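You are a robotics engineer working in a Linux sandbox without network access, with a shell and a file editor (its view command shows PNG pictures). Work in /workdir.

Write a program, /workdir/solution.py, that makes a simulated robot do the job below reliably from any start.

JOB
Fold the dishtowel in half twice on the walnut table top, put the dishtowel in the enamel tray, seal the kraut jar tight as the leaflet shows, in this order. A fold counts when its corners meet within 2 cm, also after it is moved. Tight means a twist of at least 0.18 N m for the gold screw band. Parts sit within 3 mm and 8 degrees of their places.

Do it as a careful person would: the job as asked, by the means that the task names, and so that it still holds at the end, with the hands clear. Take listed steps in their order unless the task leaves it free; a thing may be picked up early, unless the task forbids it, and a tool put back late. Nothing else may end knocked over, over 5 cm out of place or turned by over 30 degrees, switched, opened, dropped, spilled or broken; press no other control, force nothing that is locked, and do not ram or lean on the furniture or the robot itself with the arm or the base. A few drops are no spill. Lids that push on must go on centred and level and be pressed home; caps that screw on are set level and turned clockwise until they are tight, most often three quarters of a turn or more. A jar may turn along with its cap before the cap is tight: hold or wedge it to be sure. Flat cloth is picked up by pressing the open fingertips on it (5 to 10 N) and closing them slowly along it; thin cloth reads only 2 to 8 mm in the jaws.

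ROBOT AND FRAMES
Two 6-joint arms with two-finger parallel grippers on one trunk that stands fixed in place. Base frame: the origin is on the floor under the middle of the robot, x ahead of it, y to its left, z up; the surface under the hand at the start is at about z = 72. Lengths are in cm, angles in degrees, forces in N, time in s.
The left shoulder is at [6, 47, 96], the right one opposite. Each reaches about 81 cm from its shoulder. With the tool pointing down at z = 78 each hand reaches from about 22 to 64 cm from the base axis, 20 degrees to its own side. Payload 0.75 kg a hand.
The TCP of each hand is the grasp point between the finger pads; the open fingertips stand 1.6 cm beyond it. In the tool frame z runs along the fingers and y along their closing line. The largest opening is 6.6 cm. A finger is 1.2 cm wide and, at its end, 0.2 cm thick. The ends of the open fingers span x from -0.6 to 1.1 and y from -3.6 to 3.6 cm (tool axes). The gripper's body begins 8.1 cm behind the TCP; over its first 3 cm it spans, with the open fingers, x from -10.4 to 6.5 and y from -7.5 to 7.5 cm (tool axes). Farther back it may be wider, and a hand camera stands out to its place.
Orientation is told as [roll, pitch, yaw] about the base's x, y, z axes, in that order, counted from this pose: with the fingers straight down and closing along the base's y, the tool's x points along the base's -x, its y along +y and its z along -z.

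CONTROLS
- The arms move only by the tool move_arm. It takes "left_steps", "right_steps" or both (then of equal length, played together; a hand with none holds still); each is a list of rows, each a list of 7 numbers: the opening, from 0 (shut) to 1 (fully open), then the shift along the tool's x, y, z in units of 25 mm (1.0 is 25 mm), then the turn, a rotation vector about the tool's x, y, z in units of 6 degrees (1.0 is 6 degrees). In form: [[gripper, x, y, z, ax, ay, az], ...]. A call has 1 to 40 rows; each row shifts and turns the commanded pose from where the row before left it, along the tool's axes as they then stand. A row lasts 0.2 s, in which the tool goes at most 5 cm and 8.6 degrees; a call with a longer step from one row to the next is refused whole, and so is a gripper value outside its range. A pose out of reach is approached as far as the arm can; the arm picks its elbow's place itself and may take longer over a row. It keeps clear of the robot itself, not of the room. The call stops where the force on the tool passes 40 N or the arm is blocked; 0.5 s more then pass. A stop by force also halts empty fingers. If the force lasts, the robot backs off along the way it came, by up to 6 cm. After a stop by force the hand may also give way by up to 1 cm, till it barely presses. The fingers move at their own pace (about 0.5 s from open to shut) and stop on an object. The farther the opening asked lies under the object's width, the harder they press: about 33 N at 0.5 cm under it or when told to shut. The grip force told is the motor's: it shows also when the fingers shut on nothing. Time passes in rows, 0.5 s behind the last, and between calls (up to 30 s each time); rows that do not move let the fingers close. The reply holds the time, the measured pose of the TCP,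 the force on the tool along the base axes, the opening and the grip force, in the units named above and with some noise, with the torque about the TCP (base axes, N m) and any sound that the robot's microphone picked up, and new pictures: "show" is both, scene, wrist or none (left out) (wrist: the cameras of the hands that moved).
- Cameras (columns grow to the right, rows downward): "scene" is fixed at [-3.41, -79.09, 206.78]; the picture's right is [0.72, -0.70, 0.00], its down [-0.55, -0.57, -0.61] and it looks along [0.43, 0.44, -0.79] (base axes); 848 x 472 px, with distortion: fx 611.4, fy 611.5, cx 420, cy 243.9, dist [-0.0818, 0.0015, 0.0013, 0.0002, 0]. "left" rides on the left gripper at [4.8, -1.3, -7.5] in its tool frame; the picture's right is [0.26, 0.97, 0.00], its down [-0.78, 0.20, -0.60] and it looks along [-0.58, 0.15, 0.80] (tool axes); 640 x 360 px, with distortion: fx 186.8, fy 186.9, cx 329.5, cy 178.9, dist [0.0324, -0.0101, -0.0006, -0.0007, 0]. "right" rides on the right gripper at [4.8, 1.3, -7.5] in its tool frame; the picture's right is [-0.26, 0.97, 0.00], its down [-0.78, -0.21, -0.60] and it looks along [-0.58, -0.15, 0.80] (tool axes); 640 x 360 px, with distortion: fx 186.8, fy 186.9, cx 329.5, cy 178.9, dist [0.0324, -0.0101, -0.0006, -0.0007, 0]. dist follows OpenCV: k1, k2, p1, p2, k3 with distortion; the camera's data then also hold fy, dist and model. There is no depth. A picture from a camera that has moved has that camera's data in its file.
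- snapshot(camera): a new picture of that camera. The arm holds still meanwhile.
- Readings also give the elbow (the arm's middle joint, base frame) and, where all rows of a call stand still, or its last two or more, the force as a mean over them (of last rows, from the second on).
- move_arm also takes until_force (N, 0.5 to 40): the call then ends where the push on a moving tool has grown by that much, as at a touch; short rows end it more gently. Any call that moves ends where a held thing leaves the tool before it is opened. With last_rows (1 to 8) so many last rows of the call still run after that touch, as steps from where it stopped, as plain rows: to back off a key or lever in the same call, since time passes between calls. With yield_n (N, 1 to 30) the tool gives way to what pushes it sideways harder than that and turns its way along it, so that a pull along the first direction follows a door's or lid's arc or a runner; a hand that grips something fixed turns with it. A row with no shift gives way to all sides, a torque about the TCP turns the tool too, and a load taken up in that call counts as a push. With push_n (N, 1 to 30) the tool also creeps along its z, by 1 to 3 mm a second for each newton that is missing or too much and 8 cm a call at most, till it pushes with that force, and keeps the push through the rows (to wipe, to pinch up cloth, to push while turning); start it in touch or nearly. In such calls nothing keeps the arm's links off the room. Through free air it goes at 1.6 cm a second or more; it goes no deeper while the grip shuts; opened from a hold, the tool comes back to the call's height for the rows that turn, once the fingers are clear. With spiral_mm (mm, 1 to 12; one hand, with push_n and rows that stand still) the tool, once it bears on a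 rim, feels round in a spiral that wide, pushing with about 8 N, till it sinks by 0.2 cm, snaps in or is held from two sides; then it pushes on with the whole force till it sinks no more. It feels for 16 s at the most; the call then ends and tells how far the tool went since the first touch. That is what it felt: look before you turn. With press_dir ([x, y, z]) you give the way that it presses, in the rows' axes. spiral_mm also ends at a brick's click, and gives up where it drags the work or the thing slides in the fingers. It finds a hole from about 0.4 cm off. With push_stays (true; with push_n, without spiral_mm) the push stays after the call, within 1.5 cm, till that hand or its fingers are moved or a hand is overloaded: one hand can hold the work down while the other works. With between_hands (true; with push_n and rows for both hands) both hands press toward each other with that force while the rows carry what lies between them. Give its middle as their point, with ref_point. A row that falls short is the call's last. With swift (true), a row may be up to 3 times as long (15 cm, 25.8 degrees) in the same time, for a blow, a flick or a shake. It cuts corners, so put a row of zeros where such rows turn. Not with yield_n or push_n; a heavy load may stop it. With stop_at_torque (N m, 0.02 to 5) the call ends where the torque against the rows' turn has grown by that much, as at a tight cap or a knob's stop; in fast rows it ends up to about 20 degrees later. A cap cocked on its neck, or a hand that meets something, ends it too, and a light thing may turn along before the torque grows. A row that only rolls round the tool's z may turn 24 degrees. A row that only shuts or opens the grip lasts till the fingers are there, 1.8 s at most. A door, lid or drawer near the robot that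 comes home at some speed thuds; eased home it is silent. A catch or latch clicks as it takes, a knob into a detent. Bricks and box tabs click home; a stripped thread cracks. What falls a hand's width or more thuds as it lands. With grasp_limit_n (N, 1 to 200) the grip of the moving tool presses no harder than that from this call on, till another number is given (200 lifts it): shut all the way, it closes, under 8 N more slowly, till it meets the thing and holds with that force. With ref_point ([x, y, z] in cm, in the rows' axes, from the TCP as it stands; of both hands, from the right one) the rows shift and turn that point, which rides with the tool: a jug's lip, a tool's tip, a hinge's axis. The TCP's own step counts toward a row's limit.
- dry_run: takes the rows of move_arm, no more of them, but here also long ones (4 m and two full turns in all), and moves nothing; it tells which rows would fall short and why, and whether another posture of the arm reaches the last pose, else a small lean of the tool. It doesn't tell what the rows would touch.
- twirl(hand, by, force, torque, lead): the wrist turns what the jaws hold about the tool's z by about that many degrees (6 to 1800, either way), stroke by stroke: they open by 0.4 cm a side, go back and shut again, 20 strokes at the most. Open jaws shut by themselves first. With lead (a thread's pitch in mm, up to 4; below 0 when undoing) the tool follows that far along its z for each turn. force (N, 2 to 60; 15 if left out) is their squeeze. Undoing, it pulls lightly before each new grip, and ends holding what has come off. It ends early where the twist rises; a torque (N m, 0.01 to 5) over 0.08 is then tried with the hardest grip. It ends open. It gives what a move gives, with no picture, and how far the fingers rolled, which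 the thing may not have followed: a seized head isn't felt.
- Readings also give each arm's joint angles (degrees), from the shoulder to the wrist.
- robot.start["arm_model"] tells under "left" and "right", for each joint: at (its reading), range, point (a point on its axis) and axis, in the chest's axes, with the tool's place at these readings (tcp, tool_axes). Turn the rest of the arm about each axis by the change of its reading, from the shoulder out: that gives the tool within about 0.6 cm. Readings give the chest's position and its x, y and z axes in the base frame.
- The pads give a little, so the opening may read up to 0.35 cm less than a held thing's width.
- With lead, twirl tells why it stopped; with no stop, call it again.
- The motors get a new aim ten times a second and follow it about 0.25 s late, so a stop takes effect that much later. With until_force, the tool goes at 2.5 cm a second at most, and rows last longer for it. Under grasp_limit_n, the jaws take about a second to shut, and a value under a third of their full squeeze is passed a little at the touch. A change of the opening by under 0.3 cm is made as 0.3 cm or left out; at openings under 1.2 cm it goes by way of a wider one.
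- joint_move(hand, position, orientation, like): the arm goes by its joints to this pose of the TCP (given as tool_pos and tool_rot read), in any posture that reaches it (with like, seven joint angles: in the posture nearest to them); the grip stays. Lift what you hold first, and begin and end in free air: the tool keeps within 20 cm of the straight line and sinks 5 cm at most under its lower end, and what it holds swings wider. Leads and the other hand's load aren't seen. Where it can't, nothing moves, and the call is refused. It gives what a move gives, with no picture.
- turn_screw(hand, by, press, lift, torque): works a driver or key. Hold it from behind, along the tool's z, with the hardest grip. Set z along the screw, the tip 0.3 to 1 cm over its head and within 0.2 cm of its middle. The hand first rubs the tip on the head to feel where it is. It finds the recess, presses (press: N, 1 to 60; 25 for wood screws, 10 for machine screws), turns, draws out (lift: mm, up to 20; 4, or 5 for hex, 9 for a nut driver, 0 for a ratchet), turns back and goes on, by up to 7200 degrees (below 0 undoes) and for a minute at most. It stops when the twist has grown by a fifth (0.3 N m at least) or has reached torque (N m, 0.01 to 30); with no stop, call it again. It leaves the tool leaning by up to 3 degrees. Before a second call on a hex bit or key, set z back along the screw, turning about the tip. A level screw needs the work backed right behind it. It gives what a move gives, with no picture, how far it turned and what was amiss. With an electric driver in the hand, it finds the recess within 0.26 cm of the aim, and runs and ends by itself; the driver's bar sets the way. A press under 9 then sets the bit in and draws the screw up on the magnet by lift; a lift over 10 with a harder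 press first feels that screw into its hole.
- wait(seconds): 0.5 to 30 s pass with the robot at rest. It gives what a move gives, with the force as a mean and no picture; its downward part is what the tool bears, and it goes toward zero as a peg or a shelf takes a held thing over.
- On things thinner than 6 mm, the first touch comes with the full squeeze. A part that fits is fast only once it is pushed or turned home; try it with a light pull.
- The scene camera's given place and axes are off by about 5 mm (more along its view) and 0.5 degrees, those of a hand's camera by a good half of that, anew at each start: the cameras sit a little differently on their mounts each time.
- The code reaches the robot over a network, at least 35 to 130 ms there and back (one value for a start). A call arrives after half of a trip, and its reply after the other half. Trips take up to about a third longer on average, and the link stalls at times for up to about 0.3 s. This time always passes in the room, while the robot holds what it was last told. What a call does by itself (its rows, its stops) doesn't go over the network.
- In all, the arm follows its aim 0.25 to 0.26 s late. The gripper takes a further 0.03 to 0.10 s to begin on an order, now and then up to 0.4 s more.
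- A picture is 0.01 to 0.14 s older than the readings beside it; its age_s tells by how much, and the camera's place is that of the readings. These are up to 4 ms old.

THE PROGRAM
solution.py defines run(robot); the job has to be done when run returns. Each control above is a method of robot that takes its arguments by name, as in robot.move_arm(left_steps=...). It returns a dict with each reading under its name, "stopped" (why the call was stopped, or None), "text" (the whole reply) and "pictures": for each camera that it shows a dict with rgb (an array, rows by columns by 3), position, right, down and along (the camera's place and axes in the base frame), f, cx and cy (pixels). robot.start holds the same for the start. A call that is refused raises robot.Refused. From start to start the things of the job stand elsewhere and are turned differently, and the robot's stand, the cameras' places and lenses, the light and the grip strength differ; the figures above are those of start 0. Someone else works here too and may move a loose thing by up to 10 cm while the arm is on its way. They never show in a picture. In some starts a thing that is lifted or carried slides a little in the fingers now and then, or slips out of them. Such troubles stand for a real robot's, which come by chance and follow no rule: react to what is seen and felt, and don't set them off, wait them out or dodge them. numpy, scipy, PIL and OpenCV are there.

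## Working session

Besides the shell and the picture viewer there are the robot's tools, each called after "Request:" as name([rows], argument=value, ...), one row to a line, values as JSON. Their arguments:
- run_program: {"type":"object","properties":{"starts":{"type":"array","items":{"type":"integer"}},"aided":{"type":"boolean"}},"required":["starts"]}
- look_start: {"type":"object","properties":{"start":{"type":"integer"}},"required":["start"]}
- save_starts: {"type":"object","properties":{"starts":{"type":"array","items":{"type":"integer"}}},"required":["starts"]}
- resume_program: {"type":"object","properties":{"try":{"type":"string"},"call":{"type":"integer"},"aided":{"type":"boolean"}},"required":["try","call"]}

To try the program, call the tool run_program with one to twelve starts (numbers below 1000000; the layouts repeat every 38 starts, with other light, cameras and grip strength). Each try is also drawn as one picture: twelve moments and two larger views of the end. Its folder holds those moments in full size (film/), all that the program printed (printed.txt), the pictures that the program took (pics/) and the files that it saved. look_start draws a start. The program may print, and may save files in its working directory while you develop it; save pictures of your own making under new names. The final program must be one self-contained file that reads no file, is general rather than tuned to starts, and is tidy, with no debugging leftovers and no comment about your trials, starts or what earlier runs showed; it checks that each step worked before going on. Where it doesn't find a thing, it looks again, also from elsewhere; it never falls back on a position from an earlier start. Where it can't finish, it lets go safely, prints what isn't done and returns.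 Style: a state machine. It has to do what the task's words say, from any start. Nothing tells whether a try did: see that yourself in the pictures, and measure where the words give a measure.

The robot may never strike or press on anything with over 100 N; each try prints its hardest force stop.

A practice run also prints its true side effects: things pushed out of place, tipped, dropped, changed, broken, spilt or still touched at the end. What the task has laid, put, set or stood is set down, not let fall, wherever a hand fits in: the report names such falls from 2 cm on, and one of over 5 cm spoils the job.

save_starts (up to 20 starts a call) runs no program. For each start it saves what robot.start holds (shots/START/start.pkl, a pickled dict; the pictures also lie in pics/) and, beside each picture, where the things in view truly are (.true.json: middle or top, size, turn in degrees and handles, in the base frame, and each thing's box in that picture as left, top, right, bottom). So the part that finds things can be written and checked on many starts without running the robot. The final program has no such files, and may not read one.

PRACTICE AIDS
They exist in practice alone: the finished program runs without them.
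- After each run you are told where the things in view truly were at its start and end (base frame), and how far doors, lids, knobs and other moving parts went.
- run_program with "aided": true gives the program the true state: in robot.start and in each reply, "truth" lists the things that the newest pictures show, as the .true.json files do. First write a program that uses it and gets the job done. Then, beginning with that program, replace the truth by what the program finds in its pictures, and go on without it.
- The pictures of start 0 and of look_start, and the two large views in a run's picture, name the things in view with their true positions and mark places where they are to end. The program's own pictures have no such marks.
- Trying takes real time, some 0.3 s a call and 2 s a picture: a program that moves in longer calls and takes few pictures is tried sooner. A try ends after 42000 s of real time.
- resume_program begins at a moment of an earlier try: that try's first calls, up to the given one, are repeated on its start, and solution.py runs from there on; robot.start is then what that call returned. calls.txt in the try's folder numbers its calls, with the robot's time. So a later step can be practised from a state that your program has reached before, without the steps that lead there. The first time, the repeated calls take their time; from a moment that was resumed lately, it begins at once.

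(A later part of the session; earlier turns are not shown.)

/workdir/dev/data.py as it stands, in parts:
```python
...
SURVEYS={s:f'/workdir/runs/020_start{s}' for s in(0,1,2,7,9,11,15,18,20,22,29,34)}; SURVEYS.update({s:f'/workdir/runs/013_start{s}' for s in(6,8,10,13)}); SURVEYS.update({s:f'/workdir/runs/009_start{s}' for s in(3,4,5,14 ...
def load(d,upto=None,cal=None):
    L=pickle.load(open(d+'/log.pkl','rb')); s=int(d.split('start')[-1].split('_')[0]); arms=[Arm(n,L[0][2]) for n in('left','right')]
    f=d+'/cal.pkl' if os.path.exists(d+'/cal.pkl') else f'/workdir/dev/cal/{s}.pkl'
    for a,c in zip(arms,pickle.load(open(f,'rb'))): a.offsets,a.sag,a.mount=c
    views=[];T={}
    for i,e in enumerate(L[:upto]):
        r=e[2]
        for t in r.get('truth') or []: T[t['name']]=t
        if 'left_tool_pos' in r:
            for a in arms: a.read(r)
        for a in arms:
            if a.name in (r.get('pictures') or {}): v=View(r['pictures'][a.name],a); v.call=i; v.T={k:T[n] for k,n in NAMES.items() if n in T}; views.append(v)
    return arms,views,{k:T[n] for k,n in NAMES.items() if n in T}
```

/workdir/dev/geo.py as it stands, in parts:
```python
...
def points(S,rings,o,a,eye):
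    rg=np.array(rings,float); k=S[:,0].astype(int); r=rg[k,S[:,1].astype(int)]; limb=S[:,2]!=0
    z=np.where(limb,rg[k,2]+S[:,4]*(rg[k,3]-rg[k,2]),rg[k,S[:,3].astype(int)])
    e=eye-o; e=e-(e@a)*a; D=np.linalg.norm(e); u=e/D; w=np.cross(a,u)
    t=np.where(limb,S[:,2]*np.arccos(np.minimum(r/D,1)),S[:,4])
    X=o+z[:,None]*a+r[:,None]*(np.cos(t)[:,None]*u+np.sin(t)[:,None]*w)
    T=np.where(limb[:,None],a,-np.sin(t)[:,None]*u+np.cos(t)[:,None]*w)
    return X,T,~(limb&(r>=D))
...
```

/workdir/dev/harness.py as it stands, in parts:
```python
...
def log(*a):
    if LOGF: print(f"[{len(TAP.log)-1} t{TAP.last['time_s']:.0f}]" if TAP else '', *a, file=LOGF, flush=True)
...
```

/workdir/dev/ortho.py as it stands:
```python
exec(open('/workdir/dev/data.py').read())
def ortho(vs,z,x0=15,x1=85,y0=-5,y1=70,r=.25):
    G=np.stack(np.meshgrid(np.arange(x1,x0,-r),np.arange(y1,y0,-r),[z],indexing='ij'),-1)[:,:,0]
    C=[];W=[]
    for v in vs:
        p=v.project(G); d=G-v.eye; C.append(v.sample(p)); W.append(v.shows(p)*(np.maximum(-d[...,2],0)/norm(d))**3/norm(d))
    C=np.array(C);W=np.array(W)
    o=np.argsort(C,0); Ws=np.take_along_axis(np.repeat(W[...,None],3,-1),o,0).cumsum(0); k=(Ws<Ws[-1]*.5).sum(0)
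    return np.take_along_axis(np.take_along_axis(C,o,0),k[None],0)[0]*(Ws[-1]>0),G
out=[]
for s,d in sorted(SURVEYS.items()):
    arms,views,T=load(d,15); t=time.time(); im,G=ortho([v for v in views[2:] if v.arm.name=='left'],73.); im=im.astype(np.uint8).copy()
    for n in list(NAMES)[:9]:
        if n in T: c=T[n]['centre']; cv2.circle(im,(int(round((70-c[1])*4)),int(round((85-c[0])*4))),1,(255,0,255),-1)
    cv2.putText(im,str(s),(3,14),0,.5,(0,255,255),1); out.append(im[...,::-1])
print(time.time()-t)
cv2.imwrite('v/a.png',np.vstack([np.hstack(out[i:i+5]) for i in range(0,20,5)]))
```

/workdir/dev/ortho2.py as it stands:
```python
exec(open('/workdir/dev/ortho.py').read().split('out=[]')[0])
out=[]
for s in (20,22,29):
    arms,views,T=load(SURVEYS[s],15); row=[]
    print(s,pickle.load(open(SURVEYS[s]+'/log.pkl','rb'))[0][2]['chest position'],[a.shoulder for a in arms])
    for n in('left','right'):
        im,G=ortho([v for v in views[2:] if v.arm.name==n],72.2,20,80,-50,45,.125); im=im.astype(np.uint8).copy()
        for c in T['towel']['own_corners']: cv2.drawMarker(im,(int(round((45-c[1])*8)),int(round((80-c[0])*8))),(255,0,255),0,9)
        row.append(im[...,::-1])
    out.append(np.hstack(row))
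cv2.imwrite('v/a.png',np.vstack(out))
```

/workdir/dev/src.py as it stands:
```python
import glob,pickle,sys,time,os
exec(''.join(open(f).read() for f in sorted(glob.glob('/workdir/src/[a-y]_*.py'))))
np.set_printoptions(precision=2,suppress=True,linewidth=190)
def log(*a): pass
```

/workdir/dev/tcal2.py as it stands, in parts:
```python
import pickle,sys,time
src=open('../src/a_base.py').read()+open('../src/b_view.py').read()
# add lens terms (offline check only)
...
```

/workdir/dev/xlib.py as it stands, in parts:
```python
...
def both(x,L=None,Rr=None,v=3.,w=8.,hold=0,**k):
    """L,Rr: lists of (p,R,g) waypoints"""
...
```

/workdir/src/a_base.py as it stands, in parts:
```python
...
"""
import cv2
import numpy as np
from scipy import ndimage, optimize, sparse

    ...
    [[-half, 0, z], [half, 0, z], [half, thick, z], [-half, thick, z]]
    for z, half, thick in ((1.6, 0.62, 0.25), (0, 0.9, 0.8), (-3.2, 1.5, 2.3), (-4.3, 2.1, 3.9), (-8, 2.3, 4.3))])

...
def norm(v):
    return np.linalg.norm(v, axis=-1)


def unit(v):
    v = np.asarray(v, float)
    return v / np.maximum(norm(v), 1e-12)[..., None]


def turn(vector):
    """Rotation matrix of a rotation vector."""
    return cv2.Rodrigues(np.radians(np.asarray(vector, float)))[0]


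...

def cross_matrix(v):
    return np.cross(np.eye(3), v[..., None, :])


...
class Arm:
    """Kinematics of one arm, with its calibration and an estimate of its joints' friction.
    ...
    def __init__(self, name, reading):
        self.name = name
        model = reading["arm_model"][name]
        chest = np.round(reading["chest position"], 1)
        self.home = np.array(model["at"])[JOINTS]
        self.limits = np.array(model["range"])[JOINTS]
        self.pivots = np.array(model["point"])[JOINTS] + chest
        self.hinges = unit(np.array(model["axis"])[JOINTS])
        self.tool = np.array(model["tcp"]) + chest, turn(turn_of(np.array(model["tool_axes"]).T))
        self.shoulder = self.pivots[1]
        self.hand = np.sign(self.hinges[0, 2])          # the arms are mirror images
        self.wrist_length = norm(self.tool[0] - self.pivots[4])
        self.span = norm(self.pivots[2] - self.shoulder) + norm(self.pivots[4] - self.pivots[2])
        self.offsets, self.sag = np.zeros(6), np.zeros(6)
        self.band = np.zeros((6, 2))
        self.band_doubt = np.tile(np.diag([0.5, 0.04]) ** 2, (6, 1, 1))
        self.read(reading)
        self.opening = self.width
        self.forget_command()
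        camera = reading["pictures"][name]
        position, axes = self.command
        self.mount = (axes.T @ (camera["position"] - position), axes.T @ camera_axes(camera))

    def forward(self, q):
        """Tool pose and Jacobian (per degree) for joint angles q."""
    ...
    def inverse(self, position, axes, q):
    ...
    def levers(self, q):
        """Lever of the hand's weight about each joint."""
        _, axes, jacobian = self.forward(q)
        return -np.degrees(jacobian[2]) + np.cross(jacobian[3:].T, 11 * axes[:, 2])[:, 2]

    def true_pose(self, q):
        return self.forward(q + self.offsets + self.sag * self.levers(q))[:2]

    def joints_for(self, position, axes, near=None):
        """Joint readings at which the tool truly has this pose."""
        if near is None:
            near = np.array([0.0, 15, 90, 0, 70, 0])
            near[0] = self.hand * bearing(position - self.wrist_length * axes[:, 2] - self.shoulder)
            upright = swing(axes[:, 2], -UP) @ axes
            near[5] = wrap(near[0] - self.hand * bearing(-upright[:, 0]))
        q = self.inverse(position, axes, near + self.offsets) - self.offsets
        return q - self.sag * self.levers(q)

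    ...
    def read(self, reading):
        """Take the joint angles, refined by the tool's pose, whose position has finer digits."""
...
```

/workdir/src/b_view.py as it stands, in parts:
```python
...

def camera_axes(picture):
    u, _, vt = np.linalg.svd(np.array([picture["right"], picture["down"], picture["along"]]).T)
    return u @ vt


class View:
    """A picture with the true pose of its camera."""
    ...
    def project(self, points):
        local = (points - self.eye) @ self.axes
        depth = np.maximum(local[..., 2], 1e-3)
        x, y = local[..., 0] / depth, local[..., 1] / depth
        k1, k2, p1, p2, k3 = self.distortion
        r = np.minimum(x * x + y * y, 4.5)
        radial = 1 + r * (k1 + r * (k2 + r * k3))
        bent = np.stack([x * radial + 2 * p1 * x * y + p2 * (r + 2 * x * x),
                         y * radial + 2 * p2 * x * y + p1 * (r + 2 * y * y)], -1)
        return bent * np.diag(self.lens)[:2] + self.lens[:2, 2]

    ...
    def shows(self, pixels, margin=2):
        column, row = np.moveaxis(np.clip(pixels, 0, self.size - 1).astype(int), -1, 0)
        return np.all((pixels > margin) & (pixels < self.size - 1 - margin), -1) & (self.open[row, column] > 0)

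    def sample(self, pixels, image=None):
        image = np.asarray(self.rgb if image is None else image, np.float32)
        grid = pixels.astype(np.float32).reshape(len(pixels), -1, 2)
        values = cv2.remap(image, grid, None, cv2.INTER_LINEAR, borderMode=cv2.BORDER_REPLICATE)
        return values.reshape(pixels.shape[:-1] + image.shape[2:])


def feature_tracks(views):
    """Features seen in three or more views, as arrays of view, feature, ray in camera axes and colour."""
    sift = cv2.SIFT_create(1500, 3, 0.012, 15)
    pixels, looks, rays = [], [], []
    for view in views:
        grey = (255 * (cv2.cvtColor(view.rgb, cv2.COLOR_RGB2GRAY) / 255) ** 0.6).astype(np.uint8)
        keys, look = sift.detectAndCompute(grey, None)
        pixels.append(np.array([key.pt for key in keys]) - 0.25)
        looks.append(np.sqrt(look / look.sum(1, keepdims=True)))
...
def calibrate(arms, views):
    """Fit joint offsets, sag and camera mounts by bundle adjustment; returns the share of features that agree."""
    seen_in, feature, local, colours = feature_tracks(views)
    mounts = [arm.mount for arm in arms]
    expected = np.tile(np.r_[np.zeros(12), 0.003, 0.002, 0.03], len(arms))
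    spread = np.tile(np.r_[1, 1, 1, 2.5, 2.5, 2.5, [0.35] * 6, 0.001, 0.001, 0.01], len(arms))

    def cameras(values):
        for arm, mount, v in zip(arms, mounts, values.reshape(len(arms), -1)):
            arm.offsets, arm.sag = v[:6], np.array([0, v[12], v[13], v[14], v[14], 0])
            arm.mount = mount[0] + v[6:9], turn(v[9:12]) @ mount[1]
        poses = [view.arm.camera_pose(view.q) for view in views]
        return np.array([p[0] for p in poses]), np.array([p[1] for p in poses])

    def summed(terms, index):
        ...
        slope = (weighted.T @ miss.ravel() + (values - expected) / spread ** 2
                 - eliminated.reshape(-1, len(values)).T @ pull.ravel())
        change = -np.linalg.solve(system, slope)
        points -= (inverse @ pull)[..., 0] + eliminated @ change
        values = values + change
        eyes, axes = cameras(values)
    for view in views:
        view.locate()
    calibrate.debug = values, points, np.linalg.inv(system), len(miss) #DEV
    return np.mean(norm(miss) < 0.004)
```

View /workdir/v/a.png

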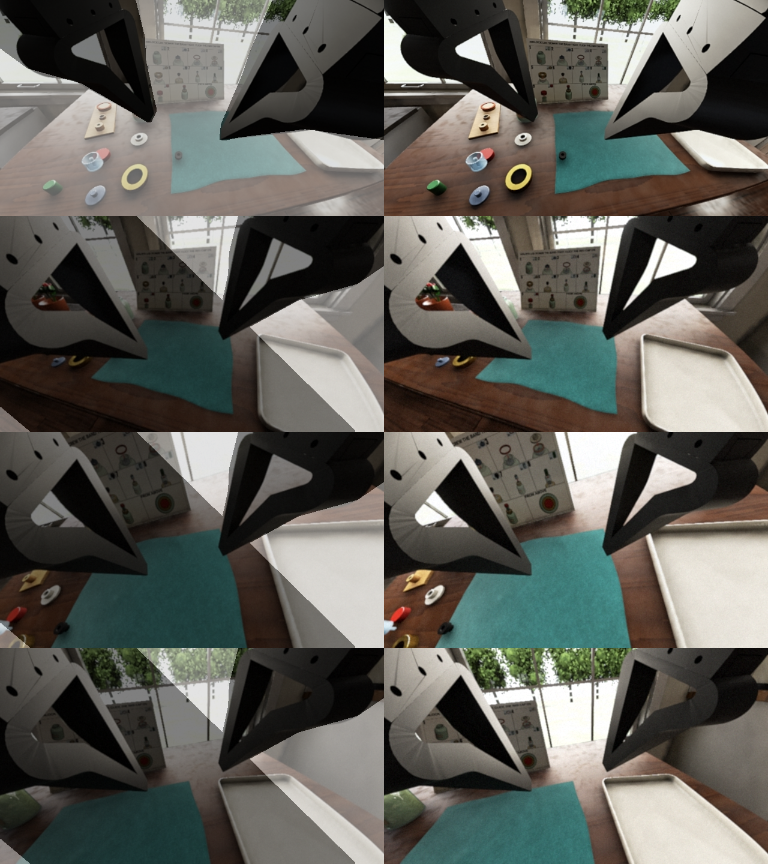

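```bash
cd /workdir && python - <<'E'
s=open('src/b_view.py').read()
s=s.replace("depth = np.maximum(local[..., 2], 1e-3)","depth = np.maximum(local[..., 2], 0.1 * norm(local) + 1e-6)")
s=s.replace("""    expected = np.tile(np.r_[np.zeros(12), 0.003, 0.002, 0.03], len(arms))
    spread = np.tile(np.r_[1, 1, 1, 2.5, 2.5, 2.5, [0.35] * 6, 0.001, 0.001, 0.01], len(arms))
""","""    expected = np.tile(np.r_[np.zeros(12), 0.003, 0.002, 0.03, 0, 0, 0], len(arms))
    spread = np.tile(np.r_[1, 1, 1, 2.5, 2.5, 2.5, [0.35] * 6, 0.001, 0.001, 0.01, BASE], len(arms))
""")
s=s.replace("            arm.mount = mount[0] + v[6:9], turn(v[9:12]) @ mount[1]\n","            arm.mount, arm.stand = (mount[0] + v[6:9], turn(v[9:12]) @ mount[1]), v[15:]\n")
s=s.replace("    calibrate.debug = values, points, np.linalg.inv(system), len(miss) #DEV\n","    calibrate.debug = values, points, np.linalg.inv(system), len(miss) #DEV\n    calibrate.more = seen_in, feature, norm(miss) #DEV\n")
open('src/b_view.py','w').write(s)
s=open('src/a_base.py').read()
s=s.replace("        self.offsets, self.sag = np.zeros(6), np.zeros(6)\n","        self.offsets, self.sag, self.stand = np.zeros(6), np.zeros(6), np.zeros(3)\n")
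s=s.replace("        return self.forward(q + self.offsets + self.sag * self.levers(q))[:2]\n","        position, axes, _ = self.forward(q + self.offsets + self.sag * self.levers(q))\n        return position + self.stand, axes\n")
s=s.replace("q = self.inverse(position, axes, near + self.offsets) - self.offsets","q = self.inverse(position - self.stand, axes, near + self.offsets) - self.offsets")
open('src/a_base.py','w').write(s)
E
cat > dev/t.py <<'E'
exec(open('/workdir/dev/data.py').read())
_ft=feature_tracks
for s in map(int,sys.argv[1:]):
    L=pickle.load(open(SURVEYS[s]+'/log.pkl','rb')); tr=None
    for BASE in ([1e-3]*3,[.7,.7,.3]):
        arms=[Arm(n,L[0][2]) for n in('left','right')]; views=[]
        for e in L[1:15]:
            for a in arms: a.read(e[2]); views.append(View(e[2]['pictures'][a.name],a))
        t=time.time()
        if tr is None: tr=_ft(views); print('tracks',time.time()-t)
        feature_tracks=lambda v:tr; t=time.time()
        sh=calibrate(arms,views); v,pts,cov,n=calibrate.debug; seen,feat,miss=calibrate.more
        good=miss<.004; both=(np.bincount(feat,good*(seen%2==0))>=2)&(np.bincount(feat,good*(seen%2==1))>=2)
        near=norm(pts-[50,0,75])<45
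        print(s,'%.3f'%sh,'both',both.sum(),(both&near).sum(),'%.0fs'%(time.time()-t),v[:3],v[15:18],v[18:21],v[33:],np.sqrt(np.diag(cov))[15:18])
E
export OMP_NUM_THREADS=1 OPENBLAS_NUM_THREADS=1; (python dev/t.py 20 29 0 > /tmp/a.txt & python dev/t.py 22 15 13 > /tmp/b.txt; wait; cat /tmp/a.txt /tmp/b.txt)
```

```text
tracks 33.33940529823303
20 0.688 both 93 91 4s [-0.66 -0.28  0.51] [ 0. -0.  0.] [ 1.75 -0.39  0.4 ] [-0.  0.  0.] [0. 0. 0.]
20 0.690 both 96 94 3s [-0.33 -0.17  0.6 ] [ 0.44 -0.18  0.22] [ 1.14 -0.38  0.46] [-0.44  0.18  0.09] [0.45 0.41 0.12]
tracks 29.433993339538574
29 0.663 both 130 128 3s [-0.65 -0.43  0.4 ] [-0. -0.  0.] [-0.96 -0.33  0.17] [0. 0. 0.] [0. 0. 0.]
29 0.662 both 128 126 3s [-0.77 -0.41  0.42] [-0.05 -0.07  0.07] [-0.95 -0.31  0.19] [0.05 0.07 0.06] [0.47 0.42 0.15]
tracks 28.25077486038208
0 0.625 both 169 154 3s [-2.57 -0.49  0.06] [0. 0. 0.] [ 0.23 -0.35  0.23] [-0. -0.  0.] [0. 0. 0.]
0 0.627 both 169 154 3s [-1.94 -0.43  0.1 ] [0.48 0.1  0.24] [-0.32 -0.35  0.26] [-0.48 -0.1   0.13] [0.46 0.41 0.14]
tracks 27.645607709884644
22 0.619 both 141 133 3s [ 1.26 -0.33  0.36] [-0. -0. -0.] [-0.8  -0.19  0.16] [0. 0. 0.] [0. 0. 0.]
22 0.619 both 140 133 3s [ 0.79 -0.36  0.34] [-0.36 -0.08 -0.11] [-0.43 -0.1   0.22] [0.36 0.08 0.21] [0.46 0.42 0.14]
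tracks 28.160794973373413
15 0.644 both 160 155 3s [ 1.7   0.14 -0.03] [-0. -0. -0.] [-0.69 -0.05 -0.04] [0. 0. 0.] [0. 0. 0.]
15 0.647 both 160 154 3s [ 1.13  0.16 -0.05] [-0.43 -0.13 -0.07] [-0.3   0.03  0.25] [0.43 0.13 0.47] [0.47 0.41 0.14]
tracks 23.659432411193848
13 0.651 both 152 152 3s [-0.58 -0.29  0.54] [ 0. -0.  0.] [-0.15 -0.24  0.35] [-0.  0.  0.] [0. 0. 0.]
13 0.658 both 153 153 4s [-0.53 -0.22  0.62] [ 0.08 -0.03  0.26] [-0.27 -0.22  0.39] [-0.08  0.03  0.13] [0.46 0.43 0.13]
```

```bash
cd /workdir && python - <<'E'
s=open('src/b_view.py').read()
s=s.replace("0.03, 0, 0, 0], len","0.03], len").replace("0.01, BASE], len","0.01], len")
s=s.replace("            arm.mount, arm.stand = (mount[0] + v[6:9], turn(v[9:12]) @ mount[1]), v[15:]\n","            arm.mount = mount[0] + v[6:9], turn(v[9:12]) @ mount[1]\n")
open('src/b_view.py','w').write(s)
s=open('src/a_base.py').read()
s=s.replace("        self.offsets, self.sag, self.stand = np.zeros(6), np.zeros(6), np.zeros(3)\n","        self.offsets, self.sag = np.zeros(6), np.zeros(6)\n")
s=s.replace("        position, axes, _ = self.forward(q + self.offsets + self.sag * self.levers(q))\n        return position + self.stand, axes\n","        return self.forward(q + self.offsets + self.sag * self.levers(q))[:2]\n")
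s=s.replace("position - self.stand, axes","position, axes")
open('src/a_base.py','w').write(s)
E
python dev/ortho2.py
```

```text
20 [0.01, 0.02, 95.99] [array([ 6., 47., 96.]), array([  6., -47.,  96.])]
22 [0.01, -0.02, 96.0] [array([ 6., 47., 96.]), array([  6., -47.,  96.])]
29 [0.02, 0.0, 95.99] [array([ 6., 47., 96.]), array([  6., -47.,  96.])]
```

View /workdir/v/a.png

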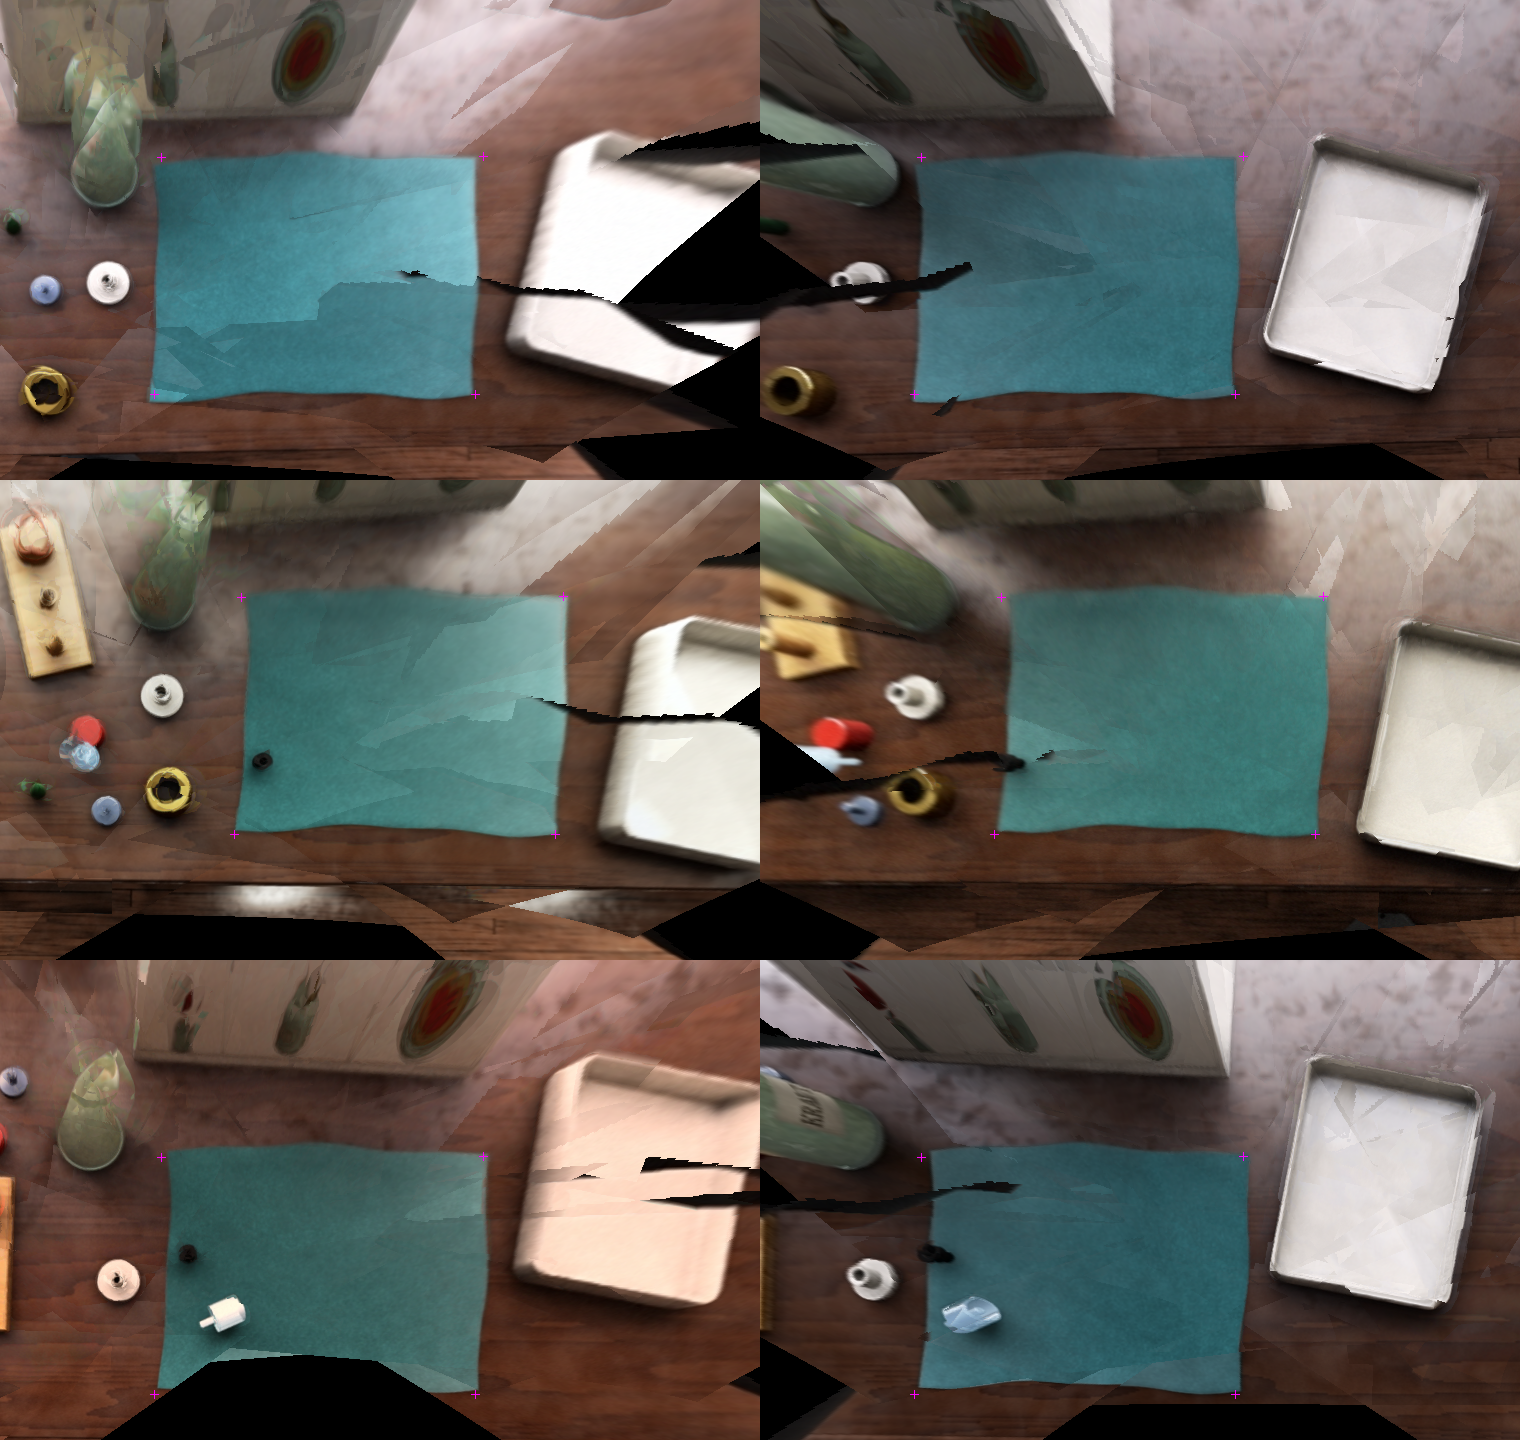

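```bash
cd /workdir && sed -i 's/(-3.2, 1.5, 2.3), (-4.3, 2.1, 3.9), (-8, 2.3, 4.3)/(-2.8, 1.5, 2.2), (-3.8, 2.2, 4.0), (-8, 2.4, 4.3)/' src/a_base.py; cat > dev/t.py <<'E'
exec(open('/workdir/dev/data.py').read())
R=[]
for s,d in sorted(SURVEYS.items()):
    arms,views,T=load(d,15)
    for n in('left','right'):
        vs=[v for v in views[2:] if v.arm.name==n]
        ch=lambda c:np.log(c[[0,2]]/c[1])
        f=np.vstack([v.rgb[cv2.erode(1-v.open,np.ones((15,15),np.uint8))>0][::7] for v in vs]).astype(float)
        a=np.vstack([v.rgb[::3,::3].reshape(-1,3) for v in vs]).astype(float)
        mid=f[(f.max(1)<235)&(f.min(1)>40)]; mid=np.median(np.log(mid[:,[0,2]]/mid[:,1:2]),0)
        br=a[(a.max(1)<245)&(a.min(1)>110)]; br=np.median(np.log(br[:,[0,2]]/br[:,1:2]),0)
        P=np.array(T['towel']['centre'])+np.random.RandomState(0).uniform(-10,10,(200,3))*[1,1,0]
        tw=np.vstack([v.sample(v.project(P))[v.shows(v.project(P))] for v in vs]); tw=tw[np.argsort(tw[:,0]/tw[:,1])[:len(tw)//2]].mean(0)
        R.append(np.r_[mid,br,ch(a.mean(0)),ch(tw)])
        if n=='left': print(s,R[-1])
R=np.array(R); print(R.mean(0),R.std(0)); 
for k in(0,2,4): print(k,(R[:,6:]-R[:,k:k+2]).std(0))
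E
python dev/t.py
```

```text
0 [-0.02  0.    0.01 -0.01  0.05 -0.04 -0.56  0.06]
1 [ 0.   -0.03  0.   -0.03  0.04 -0.07 -0.6   0.02]
2 [ 0.01 -0.01  0.02 -0.02  0.05 -0.06 -0.54  0.02]
3 [ 0.07 -0.05  0.07 -0.05  0.09 -0.11 -0.59 -0.03]
4 [ 0.05 -0.1   0.04 -0.1   0.05 -0.13 -0.62 -0.06]
5 [ 0.09 -0.1   0.09 -0.11  0.08 -0.15 -0.55 -0.07]
6 [ 0.02 -0.05  0.02 -0.05  0.05 -0.1  -0.55 -0.02]
7 [ 0.04 -0.11  0.02 -0.09  0.04 -0.16 -0.65 -0.08]
8 [-0.03 -0.03 -0.02 -0.03  0.03 -0.07 -0.57  0.04]
9 [ 0.1  -0.07  0.1  -0.08  0.1  -0.13 -0.56 -0.04]
10 [ 0.07 -0.05  0.08 -0.05  0.11 -0.1  -0.45 -0.01]
11 [ 0.09 -0.11  0.08 -0.1   0.1  -0.14 -0.53 -0.07]
13 [ 0.07 -0.08  0.09 -0.1   0.06 -0.09 -0.53 -0.04]
14 [ 0.01 -0.05  0.04 -0.08  0.02 -0.11 -0.6  -0.02]
15 [-0.03 -0.02 -0.02 -0.02  0.02 -0.06 -0.55  0.02]
18 [ 0.06 -0.05  0.05 -0.04  0.07 -0.09 -0.62  0.  ]
20 [ 0.03  0.03  0.05  0.01  0.03 -0.02 -0.66  0.07]
22 [ 0.03 -0.07  0.02 -0.06  0.05 -0.1  -0.57 -0.03]
29 [ 0.19 -0.09  0.18 -0.09  0.18 -0.14 -0.55 -0.04]
34 [ 0.06 -0.08  0.06 -0.08  0.09 -0.12 -0.46 -0.05]
[ 0.04 -0.05  0.04 -0.06  0.04 -0.09 -0.61 -0.01] [0.04 0.04 0.04 0.04 0.04 0.04 0.07 0.05]
0 [0.07 0.01]
2 [0.06 0.02]
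4 [0.05 0.02]
```

```bash
cd /workdir && python - <<'E'
s=open('src/a_base.py').read()
s=s.replace("import cv2\nimport numpy as np\n","import functools\nimport itertools\n\nimport cv2\nimport numpy as np\n")
s=s.replace("        self.offsets, self.sag = np.zeros(6), np.zeros(6)\n","        self.offsets, self.sag, self.white = np.zeros(6), np.zeros(6), np.ones(3)\n")
s=s.replace('''def cross_matrix(v):''','''def grid(low, high, step, z):
    """Points over a rectangle of the plane at height z, x along the rows and y along the columns."""
    xs, ys = (np.arange(low[k], high[k], step) for k in (0, 1))
    return np.stack(np.meshgrid(xs, ys, [z], indexing="ij"), -1)[:, :, 0]


def cross_matrix(v):''')
open('src/a_base.py','w').write(s)
s=open('src/b_view.py').read()
s=s.replace('''def camera_axes(picture):''','''COLOURS = {
    "weight": (120, 140, 178), "gasket": (215, 92, 45), "lid": (222, 220, 214), "band": (190, 155, 55),
    "bung": (30, 29, 29), "chamber": (168, 200, 226), "bell": (55, 135, 72), "cap": (210, 48, 42),
    "jar": (118, 136, 104), "board": (212, 175, 118), "towel": (55, 112, 116), "wood": (104, 70, 56),
}


@functools.cache
def colour_table():
    """For every colour, the chances of the materials, each seen in shade, light and glare."""
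    def tone(rgb):
        level = np.log(rgb + 14.0)
        return np.stack([(level[..., 0] - level[..., 1]) / 0.06, (level[..., 2] - level[..., 1]) / 0.05,
                         level.mean(-1) / 0.16], -1).astype(np.float32)

    cube = tone(np.indices((52, 52, 52)).reshape(3, -1).T * 5 + 2)
    table = []
    for name, colour in COLOURS.items():
        glares = {"bung": (0, 0.01, 0.03), "wood": (0, 0.02, 0.05, 0.12, 0.3, 0.7)}.get(name, (0, 0.01, 0.04, 0.12, 0.3))
        looks = [np.minimum(gain * (np.divide(colour, 255) ** 2.2 * light + glare), 1) ** (1 / 2.2) * 255
                 for gain in (0.6, 1, 1.8, 3) for light in (0.2, 0.5, 1) for glare in glares]
        chance = sum((1 + np.sum((cube - look) ** 2, 1) / 4) ** -4 for look in tone(np.array(looks)))
        table.append(chance / len(looks) * (3 if name == "wood" else 1))
    return dict(zip(COLOURS, (table / (np.sum(table, 0) + 1e-5)).reshape(-1, 52, 52, 52).astype(np.float32)))


def camera_axes(picture):''')
s=s.replace('''    def sample(self, pixels, image=None):''','''    @functools.cached_property
    def tones(self):
        """The picture with its shadows lifted, for finding edges."""
        return (255 * (cv2.GaussianBlur(self.rgb.astype(np.float32), (0, 0), 0.6) / 255) ** 0.7)

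    @functools.cached_property
    def shades(self):
        balanced = cv2.GaussianBlur(self.rgb, (0, 0), 0.8) / self.arm.white
        return tuple(np.moveaxis(np.minimum(balanced / 5, 51).astype(np.uint8), -1, 0))

    def likeness(self, material):
        return colour_table()[material][self.shades]

    def sample(self, pixels, image=None):''')
s=s.replace('''def feature_tracks(views):''','''def balance_white(arm, views):
    """The grey fingers tell the camera's colour cast."""
    pixels = np.vstack([view.rgb[view.open == 0][::7] for view in views if view.arm is arm]).astype(float)
    pixels = pixels[(pixels.min(1) > 40) & (pixels.max(1) < 235)]
    cast = np.median(pixels / pixels[:, 1:2], 0) / [1.01, 1, 0.98]
    arm.white = cast / cast.max()


def from_above(views, points, material):
    """How much the views agree that the points are of this material, and how well they are seen."""
    total, seen = np.zeros((2,) + points.shape[:-1])
    for view in views:
        pixels, reach = view.project(points), view.eye - points
        weight = view.shows(pixels) * np.maximum(unit(reach)[..., 2], 0) ** 2 * 20 / norm(reach)
        total += weight * view.sample(pixels, view.likeness(material))
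        seen += weight
    return total / (seen + 1e-3), seen


def feature_tracks(views):''')
open('src/b_view.py','w').write(s)
s=open('dev/data.py').read()
s=s.replace("    return arms,views,{","    for a in arms:\n        if any(v.arm is a for v in views): balance_white(a,views[:30])\n    return arms,views,{")
open('dev/data.py','w').write(s)
E
cat > dev/t.py <<'E'
exec(open('/workdir/dev/data.py').read())
t=time.time(); colour_table(); print(time.time()-t)
SH=dict(weight=(0,0,255),gasket=(255,128,0),lid=(255,255,255),band=(255,255,0),bung=(255,0,255),chamber=(0,255,255),bell=(0,255,0),cap=(255,0,0),jar=(90,130,90),board=(150,120,70),towel=(0,100,100),wood=(30,20,20))
out=[]
for s,d in sorted(SURVEYS.items()):
    arms,views,T=load(d,15); vs=[v for v in views[2:] if v.arm.name=='left']; t=time.time(); im=0
    for k,c in SH.items():
        z={'gasket':74.6,'chamber':74.2,'jar':78,'band':73.8,'bell':74}.get(k,73)
        im=im+from_above(vs,grid((15,-5),(85,70),.25,z),k)[0][::-1,::-1,None]*c
    im=np.clip(im,0,255).astype(np.uint8).copy(); cv2.putText(im,str(s),(3,14),0,.5,(0,255,255),1); out.append(im[...,::-1])
print(time.time()-t)
cv2.imwrite('v/a.png',np.vstack([np.hstack(out[i:i+5]) for i in range(0,20,5)]))
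E
python dev/t.py
```

```text
2.1410396099090576
2.1484477519989014
```

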